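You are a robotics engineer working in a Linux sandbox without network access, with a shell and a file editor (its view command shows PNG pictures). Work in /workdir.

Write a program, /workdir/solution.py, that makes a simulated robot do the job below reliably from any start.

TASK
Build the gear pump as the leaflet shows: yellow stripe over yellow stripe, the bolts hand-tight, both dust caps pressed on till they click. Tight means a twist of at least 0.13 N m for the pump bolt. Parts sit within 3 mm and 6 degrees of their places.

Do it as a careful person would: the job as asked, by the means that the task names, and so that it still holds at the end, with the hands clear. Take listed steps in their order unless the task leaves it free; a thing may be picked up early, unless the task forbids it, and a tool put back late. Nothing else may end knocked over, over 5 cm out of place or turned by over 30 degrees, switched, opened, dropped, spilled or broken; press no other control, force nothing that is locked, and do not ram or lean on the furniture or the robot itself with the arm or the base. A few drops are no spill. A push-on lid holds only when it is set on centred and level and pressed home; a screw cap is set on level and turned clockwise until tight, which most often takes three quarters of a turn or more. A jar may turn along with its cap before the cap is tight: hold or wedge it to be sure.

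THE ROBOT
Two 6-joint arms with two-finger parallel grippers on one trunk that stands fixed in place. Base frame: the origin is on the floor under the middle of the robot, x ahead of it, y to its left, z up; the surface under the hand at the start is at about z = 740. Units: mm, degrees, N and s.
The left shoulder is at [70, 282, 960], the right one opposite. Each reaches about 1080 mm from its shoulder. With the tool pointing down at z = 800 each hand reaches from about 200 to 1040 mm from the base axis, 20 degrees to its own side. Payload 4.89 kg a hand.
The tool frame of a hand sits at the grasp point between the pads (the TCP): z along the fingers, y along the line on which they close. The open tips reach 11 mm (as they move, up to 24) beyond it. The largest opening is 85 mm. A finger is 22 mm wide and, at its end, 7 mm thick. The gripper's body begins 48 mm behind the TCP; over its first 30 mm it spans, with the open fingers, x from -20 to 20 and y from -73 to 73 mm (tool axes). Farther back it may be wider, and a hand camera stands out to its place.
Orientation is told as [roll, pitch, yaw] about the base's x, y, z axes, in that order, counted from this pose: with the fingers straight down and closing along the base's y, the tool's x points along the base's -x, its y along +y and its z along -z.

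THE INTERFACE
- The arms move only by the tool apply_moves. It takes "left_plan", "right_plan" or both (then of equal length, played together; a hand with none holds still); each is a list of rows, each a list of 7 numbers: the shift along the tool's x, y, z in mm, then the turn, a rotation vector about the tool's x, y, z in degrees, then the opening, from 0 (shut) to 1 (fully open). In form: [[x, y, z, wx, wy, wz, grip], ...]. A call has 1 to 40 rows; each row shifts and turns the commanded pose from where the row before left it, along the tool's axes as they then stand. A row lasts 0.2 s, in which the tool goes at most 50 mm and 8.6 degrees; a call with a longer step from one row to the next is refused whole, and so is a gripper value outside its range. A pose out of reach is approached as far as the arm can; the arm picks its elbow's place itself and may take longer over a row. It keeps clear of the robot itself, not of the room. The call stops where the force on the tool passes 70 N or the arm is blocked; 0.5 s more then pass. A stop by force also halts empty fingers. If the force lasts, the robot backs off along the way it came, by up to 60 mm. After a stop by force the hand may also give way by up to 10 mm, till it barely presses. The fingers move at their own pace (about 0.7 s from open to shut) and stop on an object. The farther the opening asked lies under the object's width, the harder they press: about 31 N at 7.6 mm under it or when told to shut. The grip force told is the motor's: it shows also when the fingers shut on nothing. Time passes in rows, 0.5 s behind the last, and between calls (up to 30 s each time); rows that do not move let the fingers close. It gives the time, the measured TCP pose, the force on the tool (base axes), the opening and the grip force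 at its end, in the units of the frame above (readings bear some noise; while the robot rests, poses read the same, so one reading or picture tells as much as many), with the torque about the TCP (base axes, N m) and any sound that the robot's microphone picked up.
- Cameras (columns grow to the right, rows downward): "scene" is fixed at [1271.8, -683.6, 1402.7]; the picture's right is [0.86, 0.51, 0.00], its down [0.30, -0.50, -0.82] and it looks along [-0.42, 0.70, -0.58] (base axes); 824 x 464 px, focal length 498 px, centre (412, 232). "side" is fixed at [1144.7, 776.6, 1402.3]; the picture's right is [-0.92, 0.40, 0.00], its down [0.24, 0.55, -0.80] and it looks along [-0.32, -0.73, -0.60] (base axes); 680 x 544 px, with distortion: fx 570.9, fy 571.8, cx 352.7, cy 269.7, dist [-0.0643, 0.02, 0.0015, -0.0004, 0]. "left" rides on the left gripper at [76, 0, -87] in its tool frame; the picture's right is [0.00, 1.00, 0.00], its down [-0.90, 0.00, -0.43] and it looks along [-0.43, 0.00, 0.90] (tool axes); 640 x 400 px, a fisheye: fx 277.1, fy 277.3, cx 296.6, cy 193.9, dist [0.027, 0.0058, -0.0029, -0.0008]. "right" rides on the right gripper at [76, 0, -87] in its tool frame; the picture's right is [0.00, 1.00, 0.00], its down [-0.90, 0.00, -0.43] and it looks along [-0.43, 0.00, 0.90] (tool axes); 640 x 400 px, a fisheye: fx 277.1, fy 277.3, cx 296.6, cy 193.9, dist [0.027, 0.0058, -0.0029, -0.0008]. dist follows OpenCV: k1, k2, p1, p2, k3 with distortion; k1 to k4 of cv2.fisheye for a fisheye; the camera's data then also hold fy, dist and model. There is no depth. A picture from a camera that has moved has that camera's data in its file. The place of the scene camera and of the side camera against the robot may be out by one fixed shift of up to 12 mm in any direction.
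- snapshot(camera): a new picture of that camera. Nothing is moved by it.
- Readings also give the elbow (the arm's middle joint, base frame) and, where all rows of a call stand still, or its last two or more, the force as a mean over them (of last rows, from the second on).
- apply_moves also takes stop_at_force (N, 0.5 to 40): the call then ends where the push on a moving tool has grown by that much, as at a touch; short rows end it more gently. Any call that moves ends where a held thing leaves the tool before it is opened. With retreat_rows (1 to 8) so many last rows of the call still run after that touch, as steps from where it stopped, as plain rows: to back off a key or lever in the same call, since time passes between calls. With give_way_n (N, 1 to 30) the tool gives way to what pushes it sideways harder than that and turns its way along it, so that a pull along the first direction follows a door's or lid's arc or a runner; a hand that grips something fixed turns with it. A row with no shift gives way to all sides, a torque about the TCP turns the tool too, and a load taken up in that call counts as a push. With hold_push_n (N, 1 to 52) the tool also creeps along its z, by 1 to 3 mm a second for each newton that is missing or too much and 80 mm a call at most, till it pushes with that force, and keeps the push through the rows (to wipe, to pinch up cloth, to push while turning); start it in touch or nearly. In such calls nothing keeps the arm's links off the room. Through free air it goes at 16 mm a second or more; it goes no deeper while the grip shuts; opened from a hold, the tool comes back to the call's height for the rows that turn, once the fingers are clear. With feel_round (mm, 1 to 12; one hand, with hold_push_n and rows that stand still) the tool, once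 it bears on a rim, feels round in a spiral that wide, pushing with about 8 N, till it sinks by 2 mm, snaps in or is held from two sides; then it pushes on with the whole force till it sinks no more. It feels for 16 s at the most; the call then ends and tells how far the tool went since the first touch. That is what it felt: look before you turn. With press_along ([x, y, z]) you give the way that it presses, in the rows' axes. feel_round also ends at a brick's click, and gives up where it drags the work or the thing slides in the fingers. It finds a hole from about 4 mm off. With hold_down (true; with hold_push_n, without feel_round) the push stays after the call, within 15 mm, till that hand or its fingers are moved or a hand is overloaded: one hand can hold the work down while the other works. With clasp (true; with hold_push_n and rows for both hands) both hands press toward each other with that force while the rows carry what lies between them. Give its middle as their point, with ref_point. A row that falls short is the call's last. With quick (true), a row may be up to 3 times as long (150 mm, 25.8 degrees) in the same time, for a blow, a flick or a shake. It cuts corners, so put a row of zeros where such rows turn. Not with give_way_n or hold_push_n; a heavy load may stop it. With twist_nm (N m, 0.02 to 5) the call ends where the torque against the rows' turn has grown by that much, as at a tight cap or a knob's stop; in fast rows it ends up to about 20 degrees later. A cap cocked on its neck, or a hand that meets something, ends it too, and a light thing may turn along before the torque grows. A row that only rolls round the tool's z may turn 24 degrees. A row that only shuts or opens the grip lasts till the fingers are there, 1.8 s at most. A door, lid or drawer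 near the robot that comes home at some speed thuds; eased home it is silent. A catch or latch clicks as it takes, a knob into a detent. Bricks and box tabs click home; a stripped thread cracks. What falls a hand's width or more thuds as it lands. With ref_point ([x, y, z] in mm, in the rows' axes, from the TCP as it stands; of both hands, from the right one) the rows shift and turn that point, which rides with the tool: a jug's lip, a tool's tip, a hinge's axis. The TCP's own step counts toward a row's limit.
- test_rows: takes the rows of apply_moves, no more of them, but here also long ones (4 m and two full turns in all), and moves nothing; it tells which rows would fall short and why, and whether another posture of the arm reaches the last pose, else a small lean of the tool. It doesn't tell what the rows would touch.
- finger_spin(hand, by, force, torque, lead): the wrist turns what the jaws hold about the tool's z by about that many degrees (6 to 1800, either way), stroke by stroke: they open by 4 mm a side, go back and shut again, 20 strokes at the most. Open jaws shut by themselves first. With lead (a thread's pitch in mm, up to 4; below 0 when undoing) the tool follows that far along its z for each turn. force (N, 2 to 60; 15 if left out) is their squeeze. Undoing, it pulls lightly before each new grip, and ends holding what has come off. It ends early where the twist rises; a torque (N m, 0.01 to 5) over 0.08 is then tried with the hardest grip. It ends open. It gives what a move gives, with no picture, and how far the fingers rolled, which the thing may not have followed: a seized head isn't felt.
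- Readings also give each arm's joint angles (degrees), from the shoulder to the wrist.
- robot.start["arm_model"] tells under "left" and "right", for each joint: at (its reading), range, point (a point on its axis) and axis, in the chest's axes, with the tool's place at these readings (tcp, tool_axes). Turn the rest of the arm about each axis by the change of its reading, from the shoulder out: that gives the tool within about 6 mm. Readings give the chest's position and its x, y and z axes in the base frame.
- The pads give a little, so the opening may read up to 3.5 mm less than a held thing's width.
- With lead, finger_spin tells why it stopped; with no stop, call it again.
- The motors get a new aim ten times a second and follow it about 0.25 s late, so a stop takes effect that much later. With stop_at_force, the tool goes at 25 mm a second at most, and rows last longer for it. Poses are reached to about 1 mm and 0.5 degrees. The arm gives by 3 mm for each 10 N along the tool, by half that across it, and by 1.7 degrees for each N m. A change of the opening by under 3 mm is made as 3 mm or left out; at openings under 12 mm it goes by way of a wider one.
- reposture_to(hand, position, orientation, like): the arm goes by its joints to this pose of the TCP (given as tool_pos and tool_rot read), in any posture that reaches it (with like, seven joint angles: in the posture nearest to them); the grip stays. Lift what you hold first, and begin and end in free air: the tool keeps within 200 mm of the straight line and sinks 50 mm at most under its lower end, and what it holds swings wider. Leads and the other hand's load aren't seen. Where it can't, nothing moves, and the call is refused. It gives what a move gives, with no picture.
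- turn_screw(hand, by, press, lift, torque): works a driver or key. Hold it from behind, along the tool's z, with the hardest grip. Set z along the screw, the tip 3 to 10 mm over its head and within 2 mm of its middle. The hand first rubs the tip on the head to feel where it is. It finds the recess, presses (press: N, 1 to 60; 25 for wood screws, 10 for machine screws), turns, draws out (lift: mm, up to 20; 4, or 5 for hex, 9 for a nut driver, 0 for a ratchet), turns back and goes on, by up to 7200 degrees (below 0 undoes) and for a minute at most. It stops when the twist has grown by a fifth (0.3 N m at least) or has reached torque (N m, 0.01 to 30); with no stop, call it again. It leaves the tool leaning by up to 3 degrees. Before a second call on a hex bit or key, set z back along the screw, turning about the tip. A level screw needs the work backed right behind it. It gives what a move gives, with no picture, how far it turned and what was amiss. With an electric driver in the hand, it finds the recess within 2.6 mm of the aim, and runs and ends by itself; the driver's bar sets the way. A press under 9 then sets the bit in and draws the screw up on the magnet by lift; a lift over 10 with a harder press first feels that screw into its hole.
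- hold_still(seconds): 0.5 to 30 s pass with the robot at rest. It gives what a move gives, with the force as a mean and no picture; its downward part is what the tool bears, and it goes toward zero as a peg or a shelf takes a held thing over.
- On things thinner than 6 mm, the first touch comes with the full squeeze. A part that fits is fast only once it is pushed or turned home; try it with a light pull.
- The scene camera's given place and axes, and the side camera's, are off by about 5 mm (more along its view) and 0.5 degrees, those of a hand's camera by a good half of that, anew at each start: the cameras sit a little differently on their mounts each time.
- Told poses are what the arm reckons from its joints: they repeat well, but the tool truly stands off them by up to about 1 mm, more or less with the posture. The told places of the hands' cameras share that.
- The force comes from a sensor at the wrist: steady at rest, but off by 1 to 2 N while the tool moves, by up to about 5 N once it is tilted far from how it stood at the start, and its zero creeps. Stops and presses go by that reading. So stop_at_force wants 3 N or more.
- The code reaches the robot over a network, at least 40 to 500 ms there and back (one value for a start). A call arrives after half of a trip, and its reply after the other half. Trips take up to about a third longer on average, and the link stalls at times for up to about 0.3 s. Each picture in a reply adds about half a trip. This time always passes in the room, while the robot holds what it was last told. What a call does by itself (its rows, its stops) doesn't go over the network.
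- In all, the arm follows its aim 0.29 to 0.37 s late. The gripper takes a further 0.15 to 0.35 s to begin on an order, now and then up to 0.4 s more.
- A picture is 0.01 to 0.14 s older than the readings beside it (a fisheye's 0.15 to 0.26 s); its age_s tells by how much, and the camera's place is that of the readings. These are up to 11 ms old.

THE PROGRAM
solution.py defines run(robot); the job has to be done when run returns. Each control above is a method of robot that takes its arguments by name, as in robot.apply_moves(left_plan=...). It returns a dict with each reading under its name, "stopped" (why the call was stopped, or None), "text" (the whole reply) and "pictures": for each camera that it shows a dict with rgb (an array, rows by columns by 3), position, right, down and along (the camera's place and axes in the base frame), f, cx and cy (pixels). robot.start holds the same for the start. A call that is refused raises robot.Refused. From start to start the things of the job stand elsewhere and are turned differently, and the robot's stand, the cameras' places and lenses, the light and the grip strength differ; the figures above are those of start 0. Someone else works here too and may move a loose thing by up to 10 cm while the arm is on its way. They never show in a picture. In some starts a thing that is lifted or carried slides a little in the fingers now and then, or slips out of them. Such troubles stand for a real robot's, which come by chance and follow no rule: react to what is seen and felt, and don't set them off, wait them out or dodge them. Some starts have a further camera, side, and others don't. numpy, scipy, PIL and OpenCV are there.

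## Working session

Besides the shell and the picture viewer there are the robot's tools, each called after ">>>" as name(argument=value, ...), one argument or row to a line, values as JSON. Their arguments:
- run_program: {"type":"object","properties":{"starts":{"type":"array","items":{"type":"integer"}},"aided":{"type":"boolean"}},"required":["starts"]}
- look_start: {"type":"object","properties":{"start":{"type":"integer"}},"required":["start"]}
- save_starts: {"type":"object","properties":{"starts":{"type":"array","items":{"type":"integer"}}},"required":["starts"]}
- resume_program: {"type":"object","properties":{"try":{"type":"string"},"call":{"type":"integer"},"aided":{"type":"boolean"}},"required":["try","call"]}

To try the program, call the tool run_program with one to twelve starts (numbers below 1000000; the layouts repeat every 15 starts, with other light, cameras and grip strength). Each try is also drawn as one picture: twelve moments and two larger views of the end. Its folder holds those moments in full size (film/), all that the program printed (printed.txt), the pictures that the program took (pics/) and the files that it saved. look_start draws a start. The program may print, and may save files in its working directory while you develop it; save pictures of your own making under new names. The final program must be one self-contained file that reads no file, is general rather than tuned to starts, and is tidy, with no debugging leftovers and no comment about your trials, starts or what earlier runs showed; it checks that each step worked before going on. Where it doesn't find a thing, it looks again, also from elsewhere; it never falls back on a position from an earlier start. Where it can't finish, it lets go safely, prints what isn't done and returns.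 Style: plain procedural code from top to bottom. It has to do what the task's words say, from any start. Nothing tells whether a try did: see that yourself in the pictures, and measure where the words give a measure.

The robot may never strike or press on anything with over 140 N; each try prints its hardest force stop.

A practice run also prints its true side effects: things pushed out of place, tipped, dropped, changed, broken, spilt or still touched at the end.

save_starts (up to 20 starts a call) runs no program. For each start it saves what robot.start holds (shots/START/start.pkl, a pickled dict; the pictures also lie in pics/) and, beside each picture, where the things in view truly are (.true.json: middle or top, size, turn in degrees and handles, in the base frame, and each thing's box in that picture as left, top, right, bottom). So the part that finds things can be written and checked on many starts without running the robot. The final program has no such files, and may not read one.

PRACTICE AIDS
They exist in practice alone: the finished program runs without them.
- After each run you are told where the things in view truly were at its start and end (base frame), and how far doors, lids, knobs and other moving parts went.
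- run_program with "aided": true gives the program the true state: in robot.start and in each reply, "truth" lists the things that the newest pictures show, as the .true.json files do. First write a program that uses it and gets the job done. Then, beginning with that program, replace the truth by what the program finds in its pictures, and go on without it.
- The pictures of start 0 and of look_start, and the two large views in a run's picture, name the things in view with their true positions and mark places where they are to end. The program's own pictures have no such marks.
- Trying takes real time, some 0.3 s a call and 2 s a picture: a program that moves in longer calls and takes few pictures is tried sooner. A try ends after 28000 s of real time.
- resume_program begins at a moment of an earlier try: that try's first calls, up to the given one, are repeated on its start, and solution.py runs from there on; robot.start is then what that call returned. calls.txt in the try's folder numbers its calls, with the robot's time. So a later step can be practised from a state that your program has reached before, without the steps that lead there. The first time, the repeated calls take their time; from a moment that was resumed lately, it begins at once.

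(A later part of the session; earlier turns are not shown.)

View /workdir/view/a.png

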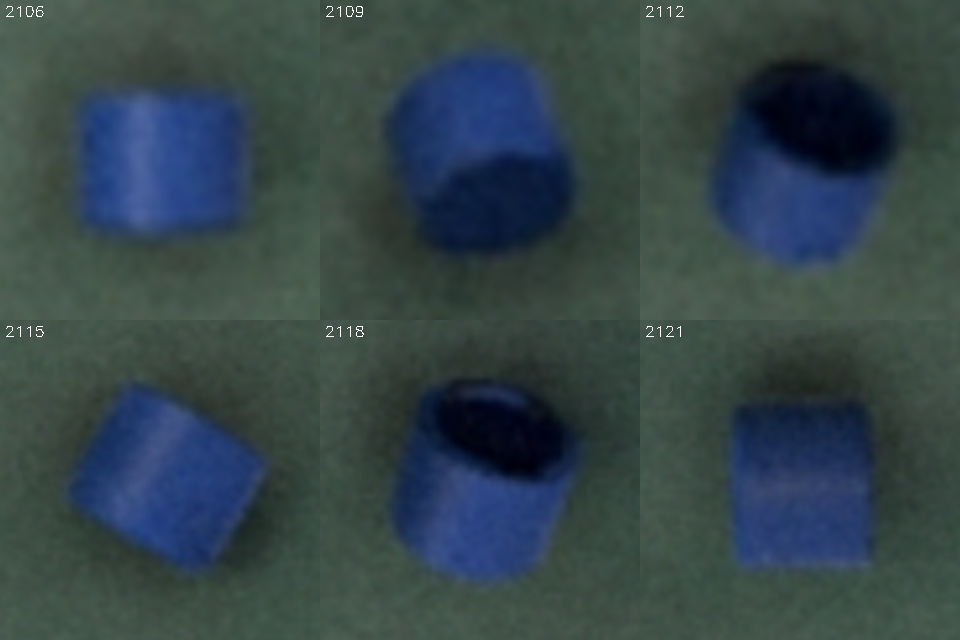

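```bash
cd /workdir && wc -l src/*.py && cat dev.json
```

```text
    24 src/00_head.py
    83 src/05_kit.py
   157 src/10_geometry.py
   177 src/15_arm.py
   170 src/20_motion.py
   166 src/30_camera.py
   117 src/35_finding.py
   354 src/40_survey.py
   380 src/50_grips.py
   350 src/60_handling.py
   174 src/70_run.py
  2152 total
{"inject":{"all":0.8}}
```

```bash
cd /workdir && cat src/70_run.py
```

```text
# ---------------------------------------------------------------- the job

PATIENCE = 6


def recover(on_the_spot):
    """Brings the working hand back to a known state, empty and in free air. A held part is put back, or set down on the spot."""
    hand, held = world["busy"], world["held"]
    if hand is None:
        return
    world["aim"][hand] = tool_pose(hand)
    if not held or not holds(hand, held["grip"]["width"]):
        world["held"] = None
        if held:
            held["thing"]["pose"] = shifted(held["from"], (tool_pose(hand) @ held["pose"] - held["from"])[:3, 3] * (1, 1, 0))
        draw_back(hand)
    elif on_the_spot:
        feel(hand, raised(world["aim"][hand], BENCH - world["aim"][hand][2, 3]), 5)
        let_go(hand, tool_pose(hand) @ held["pose"], held["grip"]["open"])
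    else:
        draw_back(hand, max(held["mouth"] - (tool_pose(hand) @ held["pose"])[2, 3], 0))
        set_down(hand, held["from"], held["thing"]["sunk"])
    if held:
        search_near(held["thing"])


def attempt(action, *arguments):
    """Gives the action's result, or False after a trouble, from which it recovers."""
    try:
        return action(*arguments)
    except Exception as trouble:
        world["troubles"].append(str(trouble))
        print("Trouble:", trouble)
        log_trouble()  # DEV
    for on_the_spot in (False, False, True, True):
        try:
            recover(on_the_spot)
            return False
        except Exception as trouble:
            print("Trouble:", trouble)
            log_trouble()  # DEV
    raise Trouble("the hand could not be freed")


def move_part(thing, step):
    """One move toward getting this part into the pump or, with no step, to a handier place."""
    moved, plan = plan_move(thing, step)
    if not plan:
        search_near(thing)
        raise Trouble("no grip on the " + thing["kind"])
    log("  plan", moved["kind"], middle_of(moved), moved["way"], plan["move"].__name__, plan["hand"], "tilt %.0f" % np.degrees(np.arccos(-plan["tool"][2, 2])), "cost %.1f" % plan["cost"], plan.get("way", ""), plan["shift"] if "shift" in plan else plan["to"][:3, 3])  # DEV
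    try:
        plan["move"](moved, plan)
    except Trouble:
        world["failed"].append(plan["tool"])
        raise


def place_part(step):
    if loose(step[0]):
        move_part(min(loose(step[0]), key=lambda thing: least_cost(pick_options(thing))), step)
    elif not search_everywhere(step[0]):
        raise Trouble("no " + step[0] + " is to be seen")


def unseat(thing, step, over, yaw):
    """Takes a part that sits wrongly in the pump for a loose one, so that it is lifted out and put in anew."""
    pose = raised(thing["pose"], over) @ flat(0, 0, 0, yaw)
    thing.update(pose=pose, floor=pose[2, 3], on=named("base")[0], sunk=max(step[2] - step[1][2] - over, 1), fitted=False, confirmed=True)
    raise Trouble("the " + step[0] + " sits wrongly")


def finish_part(step):
    """Checks a placed part by touch, and tightens or presses it. One that is not there is searched for."""
    kind, thing = step[0], fitted_part(step)
    hand, tool, over = touch_top(step)
    sunk = BOLT_TRAVEL if kind == "bolt" else 0
    pressed = kind in CAPS and abs(over) < 4 and press_home(hand, tool)
    draw_back(hand, 4)
    if over < -sunk - 3:
        world["ruled out"].append(dict(thing))
        search_near(thing)
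        return False
    if over > (4 if kind in CAPS else 2.2):
        unseat(thing, step, over, 0)
    if kind == "cover" and not follow_cover(thing):
        unseat(thing, step, over, 180)
    if kind == "bolt":
        tight = tighten(step)
        hand, tool, over = touch_top(step)
        draw_back(hand, 4)
        thing["pose"] = raised(seat_pose(hand, step), over)
        follow_cover(named("cover")[0])
        return tight and over < 1.5 - sunk
    return pressed or kind not in CAPS


def do_step(step):
    """Places and finishes a part, in as many moves as it takes, till one trouble keeps coming back."""
    world["sounds"], world["troubles"] = "", []
    for _ in range(28):
        if not fitted_part(step):
            attempt(place_part, step)
        if fitted_part(step) and attempt(finish_part, step):
            return
        if any(world["troubles"].count(trouble) >= PATIENCE for trouble in world["troubles"]):
            break
    raise Trouble("too many attempts at the " + step[0])


def check_the_map():
    """Looks more closely at the parts that showed only faintly, and for those that did not show."""
    for thing in loose(*COUNTS):
        if thing["floor"] == BENCH and thing["score"] < 0.24:
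            attempt(search_near, thing)
    for kind, count in COUNTS.items():
        for _ in range(count - len(named(kind))):
            attempt(search_everywhere, kind)


def fetch_early():
    """Moves to handier places the parts that the growing pump would put out of reach."""
    for turn in range(12):
        awkward = [thing for thing in loose(*COUNTS) if not thing["sunk"] and gets_out_of_reach(thing)]
        if not awkward or len(world["troubles"]) > PATIENCE:
            return
        attempt(move_part, awkward[turn % len(awkward)], None)


def put_leaflet_back():
    """Slides the leaflet home where it has been moved beyond its leeway. Gives whether it is within that."""
    for leaflet in named("leaflet"):
        if length(leaflet["pose"][:3, 3] - leaflet["home"]) > LEAFLET_LEEWAY + 8:
            plan = slide_plan(0)
            if np.isinf(plan["cost"]):
                raise Trouble("the leaflet is out of reach")
            slide_leaflet(leaflet, plan)
            return False
    return True


def build():
    if not any(attempt(learn_the_bench) for _ in range(3)):
        raise Trouble("the bench could not be mapped")
    check_the_map()
    fetch_early()
    while world["steps"]:
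        do_step(world["steps"][0])
        world["steps"].pop(0)
    if not any(attempt(put_leaflet_back) for _ in range(4)):
        raise Trouble("the leaflet is not back in its place")


def clear_the_hands():
    for _ in range(3):
        if world["busy"]:
            attempt(park, world["busy"])


def run(robot):
    robot = watch(robot)  # DEV
    world.update({"robot": robot, "reply": robot.start, "sounds": "", "busy": None, "held": None, "things": [], "pump": {},
                  "ruled out": [], "surveys": 0, "troubles": [], "failed": [], "cover shift": np.eye(4), "steps": list(STEPS)})
    world.update(aim={hand: tool_pose(hand) for hand in SIDE}, grip=dict.fromkeys(SIDE, 85.0), mount=dict.fromkeys(SIDE, np.eye(4)))
    for stage in (build, clear_the_hands):
        try:
            stage()
        except Exception as trouble:
            print("Stopped:", trouble)
            log_trouble()  # DEV
    print("Not done: " + ", ".join(step[0] for step in world["steps"]) if world["steps"] else "The pump is built.")
    summary()  # DEV
```

```bash
cd /workdir && cat src/00_head.py src/05_kit.py src/10_geometry.py
```

```text
"""Builds the gear pump as its leaflet shows. Units: mm, degrees, N.

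The hands' cameras map the bench and are calibrated on the pump's base. Each part is then
looked at closely, gripped, set down and gripped anew where reach asks for it, worked into
its place under a light push, and checked by touch.
"""
import functools
import itertools

import cv2
import numpy as np
from scipy import ndimage
from scipy.spatial.transform import Rotation

BENCH = 740.0
SIDE = {"left": 1, "right": -1}
DOWN = np.diag([-1.0, 1.0, -1.0, 1.0])
UP = np.array([0.0, 0.0, 1.0])

world = {}


class Trouble(Exception):
    """Something that another attempt may get over."""


# ---------------------------------------------------------------- the kit

# Logarithms of red over green, blue over green and brightness, each relative to the bench mat.
COLOURS = {"mat": (0, 0, 0), "orange": (0.61, -0.2, 0), "slate": (0.08, 0.23, 0.2), "wood": (0.38, -0.2, 0.2),
           "bronze": (0.5, -0.62, 0.1), "steel": (0.16, 0.15, 0.5), "grey": (0.14, 0.17, 0.1),
           "black": (0.16, 0.15, -0.4), "yellow": (0.33, -0.8, 0.4),
           "red": (1.15, 0.06, 0), "blue": (-0.24, 0.72, 0)}


def slab(colour, size_x, size_y, low, high, corner=4.0, at=(0, 0), edged=True):
    """A box with rounded upright edges; edged says that its outline shows well in pictures."""
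    return {"colour": colour, "middle": np.array([*at, (low + high) / 2]), "corner": corner, "edged": edged,
            "half": np.array([size_x, size_y, high - low]) / 2, "chamfer": 0.0}


def rod(colour, diameter, low, high, at=(0, 0), edged=True, chamfer=0.0):
    return dict(slab(colour, diameter, diameter, low, high, diameter / 2, at, edged), chamfer=chamfer)


def pair(x, radius):
    return [(-x, 0, radius), (x, 0, radius)]


BORE_X, DOWEL_X, PORT_Y = 15.5, 46.0, 15.0
BOLT_PLACES = [(-42, -19), (42, 19), (42, -19), (-42, 19)]
BOLT_HOLES = [(x, y, 5.6) for x, y in BOLT_PLACES]
STRIPE_X = -27.5
FOOT_PLATE = 8.0
LEAFLET_ON_FOOT = ((0, -9, 137), (60, 0, 0))

# Each shape stands on z = 0 as in the finished pump; the holes are in its first piece, a cap's from below.
PIECES = {
    "leaflet": [slab(None, 420, 305, -1.5, 1.5, 1)],
    "leaflet foot": [slab("no mat", 420, 190, 0, 6, 1)],
    "base": [slab("slate", 108, 58, 42, 62), slab("orange", 170, 100, 0, FOOT_PLATE, 2, edged=False),
             *(slab(None, 14, 58, FOOT_PLATE, 42, 1, (x, 0), False) for x in (-46, 46)),
             *(slab(None, 90, 10, 7, FOOT_PLATE, 1, (0, y), False) for y in (-40, 40))],
    "tall rack": [slab("wood", 190, 50, 0, 60)],
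    "low rack": [slab("wood", 180, 40, 0, 45)],
    "plate stand": [slab(None, 96, 72, 0, 8.5)],
    "wear plate": [slab("bronze", 108, 58, 0, 8)],
    "housing": [slab("steel", 108, 58, 0, 22)],
    "cover": [slab("black", 108, 58, 0, 28), slab("yellow", 8, 17, 27, 28.2, 0.5, (STRIPE_X, -20.5)),
              rod(None, 15.5, 28, 42, (0, PORT_Y)), rod(None, 10.5, 28, 42, (0, -PORT_Y))],
    "drive gear": [rod("grey", 12, 0, 100, chamfer=1.0), rod("grey", 36, 56, 78, edged=False)],
    "idler gear": [rod("grey", 12, 0, 62, chamfer=1.0), rod("grey", 36, 18, 40, edged=False)],
    "dowel": [rod("grey", 8, 0, 50, chamfer=1.0)],
    "bushing": [rod("bronze", 20, 0, 20, chamfer=0.4)],
    "bolt": [rod("steel", 10, 21, 65), rod("grey", 9, 0, 21), rod("steel", 20, 65, 67), rod("steel", 17, 67, 76)],
    "red cap": [rod("red", 18, 0, 18, chamfer=0.7)],
    "blue cap": [rod("blue", 23, 0, 18, chamfer=0.7)],
}
HOLES = {
    "base": pair(BORE_X, 10.3) + pair(DOWEL_X, 4.2) + BOLT_HOLES,
    "wear plate": pair(BORE_X, 10.7) + pair(DOWEL_X, 4.4) + BOLT_HOLES,
    "housing": pair(BORE_X, 18.7) + pair(DOWEL_X, 4.4) + BOLT_HOLES,
    "cover": BOLT_HOLES,
    "bushing": [(0, 0, 6.5)],
    "red cap": [(0, 0, 6.0)],
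    "blue cap": [(0, 0, 8.5)],
}
SHELVES = {"wear plate": 9, "idler gear": 42, "dowel": 34}
PLATES, CAPS = ("wear plate", "housing", "cover"), ("red cap", "blue cap")
COUNTS = {"wear plate": 1, "housing": 1, "cover": 1, "idler gear": 1, "drive gear": 1, "dowel": 2,
          "bushing": 4, "red cap": 1, "blue cap": 1, "bolt": 4}
SMALL = [kind for kind in COUNTS if kind not in PLATES]

# The leaflet's steps: the part, the place of its foot in the base's frame, and the height at which it first meets a guide.
STEPS = ([("bushing", (x, 0, 50), 62) for x in (-BORE_X, BORE_X)]
         + [("dowel", (x, 0, 50), 62) for x in (-DOWEL_X, DOWEL_X)]
         + [("wear plate", (0, 0, 62), 100), ("idler gear", (BORE_X, 0, 52), 70), ("drive gear", (-BORE_X, 0, 14), 70),
            ("housing", (0, 0, 70), 114)]
         + [("bushing", (x, 0, 92), 114) for x in (-BORE_X, BORE_X)]
         + [("cover", (0, 0, 92.7), 114)]
         + [("bolt", (x, y, 62), 121) for x, y in BOLT_PLACES]
         + [("red cap", (0, -PORT_Y, 122), 135), ("blue cap", (0, PORT_Y, 122), 135)])
BOLT_TRAVEL = 6.0

# The width by which an upright part is held, and how far down it the fingertips may reach.
HOLDS = {"bushing": (20, 8), "dowel": (8, 30), "idler gear": (12, 44), "drive gear": (12, 82), "bolt": (18, 68.5),
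         "red cap": (18, 6), "blue cap": (23, 6), "wear plate": (58, 1), "housing": (58, 4), "cover": (58, 8)}


# ---------------------------------------------------------------- poses and solids

def frame(position=(0, 0, 0), turn=(0, 0, 0)):
    """A 4 x 4 pose from a position and a rotation vector."""
    pose = np.eye(4)
    pose[:3, :3] = cv2.Rodrigues(np.radians(np.array(turn, float)))[0]
    pose[:3, 3] = position
    return pose


def flat(x, y, z, yaw=0.0):
    return frame((x, y, z), (0, 0, yaw))


def pointing(yaw, tilt):
    """The tool pointing down, its fingers swung by tilt away from its camera's side."""
    return flat(0, 0, 0, yaw) @ frame(turn=(0, -tilt, 0)) @ DOWN


def inverse(pose):
    return np.linalg.inv(pose)


def carry(pose, points):
    return np.asarray(points, float) @ pose[:3, :3].T + pose[:3, 3]


def shifted(pose, shift):
    moved = pose.copy()
    moved[..., :3, 3] += shift
    return moved


def raised(pose, height):
    return shifted(pose, (0, 0, height))


def turned(pose, turn, about):
    """The pose after a turn, given in the base's axes, about a point."""
    return frame(about, turn) @ shifted(pose, -np.asarray(about))


def turn_of(pose):
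    return np.degrees(Rotation.from_matrix(pose[..., :3, :3]).as_rotvec())


def yaw_of(pose):
    return np.degrees(np.arctan2(pose[1, 0], pose[0, 0]))


def length(vector):
    return np.sqrt(np.einsum("...i,...i", vector, vector))


def unit(vector):
    return vector / (length(vector)[..., None] + 1e-12)


def ring(radius, count, start=0.0):
    angles = np.radians(start + np.arange(count) * 360 / count)
    return radius * np.stack([np.cos(angles), np.sin(angles), 0 * angles], 1)


def gap(a, b):
    """Distance and angle between two poses."""
    return length(a[..., :3, 3] - b[..., :3, 3]), length(turn_of(inverse(a) @ b))


def between(a, b, step, turn_step=7.0):
    """Poses along the straight way from a to b, without a and with b."""
    distance, angle = gap(a, b)
    count = int(max(1, np.ceil(distance / step), np.ceil(angle / turn_step)))
    turn, shift = turn_of(inverse(a) @ b), b[:3, 3] - a[:3, 3]
    return [shifted(a @ frame(turn=turn * share), shift * share) for share in np.arange(1, count + 1) / count]


def make_thing(kind, pose, pieces=None):
    pieces = pieces or PIECES[kind]
    low = np.min([piece["middle"] - piece["half"] for piece in pieces], 0)
    high = np.max([piece["middle"] + piece["half"] for piece in pieces], 0)
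    return {"kind": kind, "pose": pose, "pieces": pieces, "fitted": False, "middle": (low + high) / 2,
            "corners": np.array(list(itertools.product(*zip(low, high))))}


def middle_of(thing):
    return carry(thing["pose"], thing["middle"])


def top_of(thing):
    """The height of the upper face of a level thing's first piece."""
    body = thing["pieces"][0]
    return carry(thing["pose"], body["middle"])[2] + body["half"][2]


def height_of(kind):
    return max(piece["middle"][2] + piece["half"][2] for piece in PIECES[kind])


def others(*things):
    return [thing for thing in world["things"] if not any(thing is one for one in things)]


def piece_distance(piece, points):
    over = abs(points - piece["middle"]) - piece["half"]
    x, y, z = over[..., 0] + piece["corner"], over[..., 1] + piece["corner"], over[..., 2]
    side = np.hypot(np.maximum(x, 0), np.maximum(y, 0)) + np.minimum(np.maximum(x, y), 0) - piece["corner"]
    return np.hypot(np.maximum(side, 0), np.maximum(z, 0)) + np.minimum(np.maximum(side, z), 0)


def distance_to(things, points, far=90.0):
    """Each point's distance to the nearest of these things, below 0 inside."""
    nearest = np.full(points.shape[:-1], far)
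    for thing in things:
        corners = carry(thing["pose"], thing["corners"])
        near = np.ones(nearest.shape, bool)
        for axis, (low, high) in enumerate(zip(corners.min(0) - far, corners.max(0) + far)):
            near &= (points[..., axis] > low) & (points[..., axis] < high)
        if near.any():
            local = carry(inverse(thing["pose"]), points[near])
            nearest[near] = np.min([nearest[near]] + [piece_distance(piece, local) for piece in thing["pieces"]], 0)
    return nearest


def rim_of(piece, spacing):
    """Points round a piece at the height of its middle, with the way outward at each."""
    corner, (x, y) = piece["corner"], piece["half"][:2] - piece["corner"]
    points, outward = [], []
    for quarter, centre in enumerate(np.array([(x, y, 0), (-x, y, 0), (-x, -y, 0), (x, -y, 0)])):
        count = int(np.ceil(2.5 * corner / spacing))
        ways = ring(1, 4 * count, 45 / count)[quarter * count:(quarter + 1) * count]
        side, reach = ring(1, 4)[quarter], (y, x)[quarter % 2]
        steps = int(np.ceil(2 * reach / spacing))
        back = (np.arange(steps)[:, None] + 0.5) * 2 * reach / max(steps, 1) * np.cross(side, UP)
        points += [centre + corner * side + back, centre + corner * ways]
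        outward += [np.tile(side, (len(back), 1)), ways]
    return piece["middle"] + np.vstack(points), np.vstack(outward)


def skin_of(kind):
    """Points on a part's sides and underside, in its own frame."""
    points = []
    for piece in PIECES[kind]:
        rim, half = rim_of(piece, 14)[0], piece["half"][2] * UP
        points += [rim + share * half for share in np.linspace(-1, 1, 2 + int(half[2] / 8))]
        points += [piece["middle"] + share * (rim - piece["middle"]) - half for share in (0.2, 0.6) if piece["half"][0] > 12]
    return np.vstack(points)


def resting(kind, way):
    """How a thing rests on a level surface at z = 0."""
    if way == "lying" and kind == "bolt":
        return frame((-38, 0, 4.6), (0, 85.2, 0))
    if way == "lying":
        return frame((-height_of(kind) / 2, 0, max(piece["half"][0] for piece in PIECES[kind])), (0, 90, 0))
    return frame((0, 0, height_of(kind)), (180, 0, 0)) if way == "upside down" else np.eye(4)
```

```bash
cd /workdir && cat src/40_survey.py
```

```text
# ---------------------------------------------------------------- mapping the bench

def named(*kinds):
    return [thing for thing in world["things"] if thing["kind"] in kinds]


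def fitted_part(step):
    return next((thing for thing in world["things"] if thing["fitted"] == step), None)


def survey():
    """Views of the whole bench from high above it, from other places each time."""
    inward, world["surveys"] = 20 * (world["surveys"] % 3), world["surveys"] + 1
    tour = [(560, 500, 1060, 0, 0), (420, 435, 1060, 0, 0), (660, 140, 1060, 0, 0), (800, 140, 1040, 0, 0), (830, 420, 1040, 0, 0),
            (850, 400, 1030, 12, 90), (900, 380, 1000, 25, 160), (870, 150, 1000, 25, 170)]
    views = []
    for (hand, side), (x, y, z, lean, yaw) in itertools.product(SIDE.items(), tour):
        travel(hand, frame((x - inward, side * (y - inward), z + inward / 2), (0, -lean, 0)) @ pointing(-side * yaw, 0))
        views.append(look(hand))
    return views


def stands_over(thing, point, piece=0, margin=0.0):
    """Whether a point lies over one of a level thing's pieces."""
    local, piece = carry(inverse(thing["pose"]), point), thing["pieces"][piece]
    return (abs(local - piece["middle"])[:2] < piece["half"][:2] + margin).all()


def make_rest(way="upright", floor=BENCH, on=None):
    """A way to rest at some height: on the bench, on another thing, or sunk into a hole of that."""
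    return {"way": way, "floor": floor, "on": on, "sunk": top_of(on) - floor if on else 0.0}


def candidate(kind, rest, pose, score):
    """A thing as it was matched; what lies on the bench may rest on the base's foot plate."""
    if rest["floor"] == BENCH and kind in COUNTS:
        ends = carry(pose, [(0, 0, 3), (0, 0, 0.85 * height_of(kind))])
        low, high = (FOOT_PLATE * any(stands_over(base, end, 1) for base in named("base")) for end in ends)
        pose = raised(turned(pose, np.degrees((high - low) / length(ends[1] - ends[0])) * np.cross(pose[:3, 2], UP), ends[0]), low)
    return dict(make_thing(kind, pose), score=score, **rest)


def ruled_out(thing):
    return any((other["kind"], other["way"]) == (thing["kind"], thing["way"]) and length(middle_of(other) - middle_of(thing)) < 6
               for other in world["ruled out"])


def can_be(thing, neighbours):
    """Whether a thing could rest so: well on its support, not inside another, and not where the fingers found nothing."""
    axis = carry(thing["pose"], thing["middle"] + np.linspace(0.1, 0.45, 5)[:, None] * height_of(thing["kind"]) * UP)
    low, high = world["bench"]
    return (((axis[:, :2] > low + 30) & (axis[:, :2] < high - 30)).all() and distance_to(neighbours, axis).min() > 0
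            and (not thing["on"] or stands_over(thing["on"], middle_of(thing), 0, -16 if thing["sunk"] else 2))
            and not any(stands_over(other, axis[0], 0, 30) for other in named("clutter"))
            and not any(stands_over(other, axis[0]) for other in named("leaflet foot")) and not ruled_out(thing))


def add_found(chart, kind, rest):
    """Adds the best matches to the map, till the kit's count is reached, and takes them out of the chart."""
    found = []
    for score, pose in matches(chart, kind, rest["way"], rest["floor"]):
        thing = candidate(kind, rest, pose, score)
        if len(named(kind)) < COUNTS.get(kind, 1) and can_be(thing, world["things"]):
            world["things"].append(thing)
            found.append(thing)
    blank_out(chart, found)
    return found


def carve(views, places):
    """Steps of boxes, the lowest first, that enclose what stands on these places: it ends where a view shows the mat behind."""
    chart, pieces = make_chart(views, places.min(0) - 10, places.max(0) + 10, 2), []
    layers = [ndimage.binary_opening(layer(chart, "no mat", BENCH + z) > 0.6, iterations=2) for z in range(6, 250, 6)]
    tops = 6 * np.cumprod(layers, 0).sum(0)
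    low, high = np.full(2, np.inf), np.full(2, -np.inf)
    for z in range(tops.max(), 0, -6):
        solid = chart["places"][tops >= z]
        if ((solid < low) | (solid > high)).any():
            low, high = np.minimum(low, solid.min(0)), np.maximum(high, solid.max(0))
            pieces.insert(0, slab(None, *(high - low), 0, z + 3, 1, (low + high) / 2))
    return pieces


def add_clutter(chart, views):
    """Whatever else covers a good patch of the mat is an obstacle."""
    seen = sum(weight for _, weight in laid_views(chart, BENCH + 2)) > 0.05
    places = np.dstack([chart["places"], np.full(seen.shape, BENCH + 2)])
    low, high = world["bench"]
    unknown = seen & (layer(chart, "mat", BENCH + 2) < 0.35) & (distance_to(world["things"], places) > 20)
    unknown &= ((chart["places"] > low + 10) & (chart["places"] < high - 10)).all(-1)
    patches, count = ndimage.label(ndimage.binary_opening(unknown, np.ones((7, 7))))
    for index in range(1, count + 1):
        pieces = carve(views, chart["places"][patches == index])
        world["things"] += [make_thing("clutter", flat(0, 0, BENCH), pieces)] if pieces else []


def map_large_things(views):
    """Begins the map anew with the bench and room for a rail along its edges, the leaflet, the base, the racks, the plates and the clutter."""
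    coarse = make_chart(views, (380, -820), (1320, 820), 6)
    patches = ndimage.label(ndimage.binary_opening(layer(coarse, "mat", BENCH + 2) > 0.4, iterations=2))[0]
    mat = coarse["places"][patches == 1 + np.argmax(np.bincount(patches.ravel(), minlength=2)[1:])]
    if len(mat) < 1000:
        raise Trouble("the bench is not to be seen")
    low, high = world["bench"] = np.percentile(mat, (0.5, 99.5), axis=0)
    world["things"] = [make_thing("rail", flat(x, 0, BENCH), [slab(None, 70, 1800, 0, 88)]) for x in (low[0] - 45, high[0] + 45)]
    for foot in add_found(coarse, "leaflet foot", make_rest()):
        if (world["bench"].mean(0) - foot["pose"][:2, 3]) @ foot["pose"][:2, 1] > 0:
            foot["pose"] = foot["pose"] @ flat(0, 0, 0, 180)
        leaflet = make_thing("leaflet", foot["pose"] @ frame(*LEAFLET_ON_FOOT))
        world["things"].append(leaflet)
        leaflet["pose"] = fit_resting(leaflet, views, [], 4, spans=(6, 4, 3, 2))[0]
        leaflet["home"], foot["pose"] = leaflet["pose"][:3, 3], leaflet["pose"] @ inverse(frame(*LEAFLET_ON_FOOT))
    chart = make_chart(views, *world["bench"], 2.5)
    blank_out(chart, world["things"])
    for kind in ("base", "low rack", "tall rack", *PLATES):
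        for thing in add_found(chart, kind, make_rest(floor=BENCH + SHELVES.get(kind, 0))):
            thing["pose"] = fit_resting(thing, views, others(thing), 5)[0]
    for plate in named("wear plate"):
        world["things"].append(make_thing("plate stand", raised(plate["pose"], -SHELVES["wear plate"])))
    if not named("base"):
        raise Trouble("the pump's base is not to be seen")
    blank_out(coarse, world["things"])
    add_clutter(coarse, views)


def map_small_things(views):
    """Adds the small parts, as they stand in the rack or on the bench."""
    for rack in named("tall rack"):
        chart = make_chart(views, middle_of(rack)[:2] - 115, middle_of(rack)[:2] + 115, 1.5)
        for kind in ("idler gear", "dowel"):
            add_found(chart, kind, make_rest("upright", BENCH + SHELVES[kind], rack))
    chart = make_chart(views, *world["bench"], 2.5)
    blank_out(chart, world["things"])
    for kind in ("red cap", "blue cap", "bushing", "bolt", "drive gear"):
        for thing in add_found(chart, kind, make_rest("lying" if kind == "bolt" else "upright")):
            thing["pose"] = fit_resting(thing, views, others(thing), 2, spans=(3, 2, 1.5))[0]


# ---------------------------------------------------------------- calibration

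def varied_poses(hand, point, count):
    """Tool poses that show a point from sides, heights and parts of the picture as unlike as can be."""
    settings = np.array(list(itertools.product(range(0, 360, 30), (-30, -12, 0, 25), (-45, 0, 45), (62, 90, 135))), float)
    poses = np.array([shifted(pointing(yaw, tilt), point) @ frame((-10, aside, -far)) for yaw, tilt, aside, far in settings])
    able = strain(hand, poses, 85, obstacles(hand)) < 1.5
    if able.sum() < count:
        raise Trouble("the pump's base is out of reach")
    settings, poses = settings[able], poses[able]
    traits = np.c_[poses[:, :3, 0], 2 * poses[:, :2, 2], settings[:, 2] / 90, settings[:, 3] / 70]
    chosen = [0]
    while len(chosen) < count:
        chosen.append(np.argmax(length(traits[:, None] - traits[chosen]).min(1)))
    return sorted(poses[chosen], key=lambda pose: joints_for(hand, pose)[5])


def fit_mount(base, views):
    """Fits the camera's seat on the hand and the base's pose together. Gives how well they suit, and both."""
    mount, pose = np.eye(4), base["pose"]

    def scene(numbers):
        seat = mount @ frame(numbers[:3], numbers[3:6])
        return [(dict(view, mount=seat), pose @ flat(*numbers[6:])) for view in views]

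    for spread, spans in ((6, (14, 10, 7, 5)), (4, (5, 4, 3, 2, 1.5, 1.5))):
        numbers, share = fit_edges(base, scene, [spread] * 3 + [0.4] * 3 + [spread, spread, 1, 2], spans)
        view, pose = scene(numbers)[0]
        mount = view["mount"]
    return share, mount, pose


def stripe_evidence(pose, views):
    """Above 0 where the views show the yellow stripe on the front of a base with this pose."""
    points = carry(pose, [(STRIPE_X + x, -29, z) for x in (-2, 0, 2) for z in (48, 52, 56)])
    total = 0.0
    for view in views:
        pixels, facing = project(view, points), unit(eye_of(view) - points[4]) @ -pose[:3, 1]
        total += max(facing - 0.12, 0) * (sample(view["free"], pixels) * (likeness(sample(view["rgb"], pixels), "yellow") - 0.1)).mean()
    return total


def calibrate():
    """Each hand looks at the base from many sides, to learn where its camera sits and where the pump stands."""
    base, views = named("base")[0], []
    for hand in ("right", "left"):
        own = []
        for pose in varied_poses(hand, carry(base["pose"], (0, 0, 62)), 8):
            travel(hand, pose)
            own.append(look(hand))
        fits = [fit_mount(dict(base, pose=shifted(base["pose"], shift)), own) for shift in [0 * UP, *ring(8, 5)]]
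        share, world["mount"][hand], world["pump"][hand] = max(fits, key=lambda one: one[0])
        log("calibrated", hand, world["mount"][hand][:3, 3], turn_of(world["mount"][hand]), world["pump"][hand][:3, 3], yaw_of(world["pump"][hand]), share)  # DEV
        if share < 0.7:
            raise Trouble("the cameras could not be calibrated")
        base["pose"], views = world["pump"][hand], views + own
    half_turn = flat(0, 0, 0, 180)
    log("stripe", stripe_evidence(base["pose"], views), stripe_evidence(base["pose"] @ half_turn, views))  # DEV
    if stripe_evidence(base["pose"] @ half_turn, views) > stripe_evidence(base["pose"], views):
        world["pump"] = {hand: pose @ half_turn for hand, pose in world["pump"].items()}


def learn_the_bench():
    """Maps the bench roughly, calibrates the cameras, and maps it again. Gives True when that has worked."""
    world["things"] = [make_thing("unknown", flat(850, 0, BENCH), [slab(None, 800, 1600, 0, 215)])]
    views = survey()
    map_large_things(views)
    world["things"].append(make_thing("unknown", flat(850, 0, BENCH), [slab(None, 800, 1600, 0, 100)]))
    calibrate()
    for rack in named("tall rack"):
        views += [view for x in (-45, 45) for view in looks_at(carry(rack["pose"], (x, 0, 70)), 110, 1)]
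    map_large_things(views)
    named("base")[0]["pose"] = world["pump"]["left"]
    map_small_things(views)
    return True


# ---------------------------------------------------------------- looking closely

def stands_out(kind, on):
    colours = PIECES[kind][0]["colour"], on["pieces"][0]["colour"] or "wood"
    return length(np.subtract(*(COLOURS[colour] for colour in colours))) > 0.42


def rests_of(kind):
    """All the ways in which a loose part may rest."""
    ways = ["upright"] + ["lying"] * (kind not in PLATES) + ["upside down"] * (kind in CAPS)
    tops = named("base", "tall rack", "low rack", "plate stand", *PLATES)
    tops += [make_thing("foot plate", base["pose"], base["pieces"][1:2]) for base in named("base")]
    rests = [make_rest(way) for way in ways]
    rests += [make_rest(way, top_of(on), on) for on in tops for way in ways if stands_out(kind, on)]
    return rests + [make_rest("upright", BENCH + SHELVES[kind], rack) for rack in named("tall rack") if kind in SHELVES and kind not in PLATES]


def judge(guess, views, neighbours, **freedom):
    """Fits a resting part to the views, and notes how well its colours and its outline then suit them."""
    pose, share = fit_resting(guess, views, neighbours, **freedom)
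    colours = evidence(dict(guess, pose=pose), views, neighbours)
    if guess["sunk"] and PIECES[guess["kind"]][0]["colour"] == "grey":
        colours = max(colours, 0.25)
    if share * colours > 0.1: log("      guess", guess["kind"], guess["way"], guess["floor"], np.round(carry(pose, guess["middle"]), 1), "%.0f" % yaw_of(pose @ inverse(resting(guess["kind"], guess["way"]))), "ev %.2f share %.2f" % (colours, share))  # DEV
    return dict(guess, pose=pose, share=share, merit=share * colours)


def let_lean(guess, views, neighbours):
    """The guess itself or, where that suits the views clearly better, the same part leaning on something."""
    skin, best, fixed = skin_of(guess["kind"]), guess, [other for other in neighbours if other["kind"] not in COUNTS or other["fitted"]]
    turns = np.outer((0, 11, -11), np.cross(UP, guess["pose"][:3, 2])) if guess["way"] == "lying" else [0 * UP, *ring(11, 4, yaw_of(guess["pose"]))]
    for turn in turns if guess["way"] == "lying" or guess["kind"] in PLATES and not guess["fitted"] else []:
        pose = turned(guess["pose"], turn, middle_of(guess))
        pose = raised(pose, guess["floor"] - carry(pose, skin)[:, 2].min())
        leaning = judge(dict(guess, pose=pose), views, neighbours, lift=3.0, spans=(8, 5, 3, 2, 1.5))
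        points = carry(leaning["pose"], skin)
        depth = -min(points[:, 2].min() - BENCH, distance_to(fixed, points).min(), 0)
        differs = abs(points - carry(guess["pose"], skin))[:, 2].max() > 3
        if differs and depth < 2.5 and leaning["share"] > guess["share"] + 0.08 and leaning["merit"] > best["merit"]:
            best = dict(leaning, pose=raised(leaning["pose"], depth))
    return best


def seated_guesses(kind):
    """A part of this kind in each seat of the pump that is due for one and empty."""
    steps = itertools.takewhile(lambda step: step[0] == kind, world["steps"])
    return [dict(make_thing(kind, seat_pose(world["busy"], step)), way="upright", floor=BENCH + step[1][2], on=None,
                 sunk=step[2] - step[1][2], score=0.0, fitted=step) for step in steps if not fitted_part(step)]


def guesses_for(kind, rests, views, middle, reach, neighbours):
    """Where within reach of a place the views may show a part of this kind, the likeliest first."""
    guesses = []
    for (floor, _), alike in itertools.groupby(rests, lambda rest: (rest["floor"], id(rest["on"]))):
        alike, low, high = list(alike), middle[:2] - reach, middle[:2] + reach
        if alike[0]["on"]:
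            corners = carry(alike[0]["on"]["pose"], alike[0]["on"]["corners"])[:, :2]
            low, high = np.maximum(low, corners.min(0) - 40), np.minimum(high, corners.max(0) + 40)
        if (high - low).min() < 50:
            continue
        chart = make_chart(views, low, high, 1.5 if (high - low).max() < 300 else 2.5)
        blank_out(chart, [other for other in neighbours if top_of(other) > floor + alike[0]["sunk"] + 1])
        for rest in alike:
            found = [candidate(kind, rest, pose, score) for score, pose in matches(chart, kind, rest["way"], floor)]
            found = [guess for guess in found if can_be(guess, neighbours)][:2 if rest["on"] else 5]
            if rest["way"] == "lying" or kind == "cover":
                found += [dict(guess, pose=turned(guess["pose"], 180 * UP, middle_of(guess))) for guess in found]
            guesses += [judge(guess, views, neighbours) for guess in found]
    return sorted(guesses, key=lambda guess: -guess["merit"])


def all_guesses(kind, views, middle, reach):
    """The same for every way to rest, in the pump too."""
    seated = [judge(guess, views, world["things"], spread=0.7) for guess in seated_guesses(kind)
              if (abs(middle_of(guess)[:2] - middle[:2]) < reach).all() and not ruled_out(guess)]
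    neighbours = [other for other in world["things"] if kind not in PLATES or other["fitted"] or other["kind"] not in SMALL]
    return seated + [guess for guess in guesses_for(kind, rests_of(kind), views, middle, reach, neighbours)
                     if all(length(middle_of(guess) - middle_of(other)) > 4 for other in seated)]


def spot(thing, view):
    """Follows a part in a close view, also where it has been pushed aside. Gives whether it shows."""
    neighbours, middle = others(thing), middle_of(thing)
    best = judge(thing, [view], neighbours)
    if not thing["on"]:
        for guess in guesses_for(thing["kind"], [make_rest(thing["way"], thing["floor"])], [view], middle, 130, neighbours)[:1]:
            rival = guess["share"] > best["share"] or length(middle_of(guess) - middle) > 25
            best = guess if rival and guess["merit"] > max(1.2 * best["merit"], 0.17) else best
    shows = best["merit"] > 0.12 or best["share"] > 0.8
    keep_view(view, best, best["pose"], "spot" if shows else "lost")  # DEV
    if shows:
        thing["pose"] = best["pose"]
    return shows


def likeliest(guesses):
    return sorted(guesses, key=lambda guess: -guess["merit"] - 0.3 * guess["score"] + 0.06 * bool(guess["on"]))


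def best_guess(first, views):
    """What close views make of the place of a first guess."""
    guesses = likeliest(all_guesses(first["kind"], views, middle_of(first), 70))[:4]
    guesses += [] if first["fitted"] else [judge(first, views, world["things"])]
    return max((let_lean(guess, views, world["things"]) for guess in guesses), key=lambda guess: guess["merit"], default=first)


def confirm(guesses):
    """Looks at the likeliest places from three sides each, and adds the first part that is there to the map."""
    places = []
    for guess in likeliest(guesses):
        place = middle_of(guess)
        if len(places) < 3 and all(length(place - other) > 30 for other in places):
            places.append(place)
            views = looks_at(place, 90, 3)
            best = best_guess(guess, views)
            for i, view in enumerate(views): keep_view(view, best, best["pose"], "found%d" % i)  # DEV
            log("   found", best["kind"], best["way"], best["floor"], middle_of(best), "axis", best["pose"][:3, 2], "merit %.2f share %.2f" % (best["merit"], best["share"]), bool(best["fitted"]), true_near(best))  # DEV
            if best["merit"] > 0.16 and best["share"] > 0.42:
                world["things"].append(dict(best, confirmed=True))
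                return True
    return False


def search_near(thing):
    """Takes a part off the map, and looks for it round its last place."""
    kind, middle = thing["kind"], middle_of(thing)
    world["things"] = others(thing)
    confirm(all_guesses(kind, looks_at(middle, 200, 3), middle, 260))


def search_everywhere(kind):
    """Looks for a part all over the bench, from other places each time."""
    world["ruled out"] = []
    places = [(x, y, BENCH) for y in (-300, 0, 300) for x in (720, 960)] + ring(60, 5)[world["surveys"] % 5]
    views = survey() + [view for place in places for view in looks_at(place, 200, 1)]
    middle = world["bench"].mean(0)
    return confirm(all_guesses(kind, views, middle, world["bench"][1] - middle))
```

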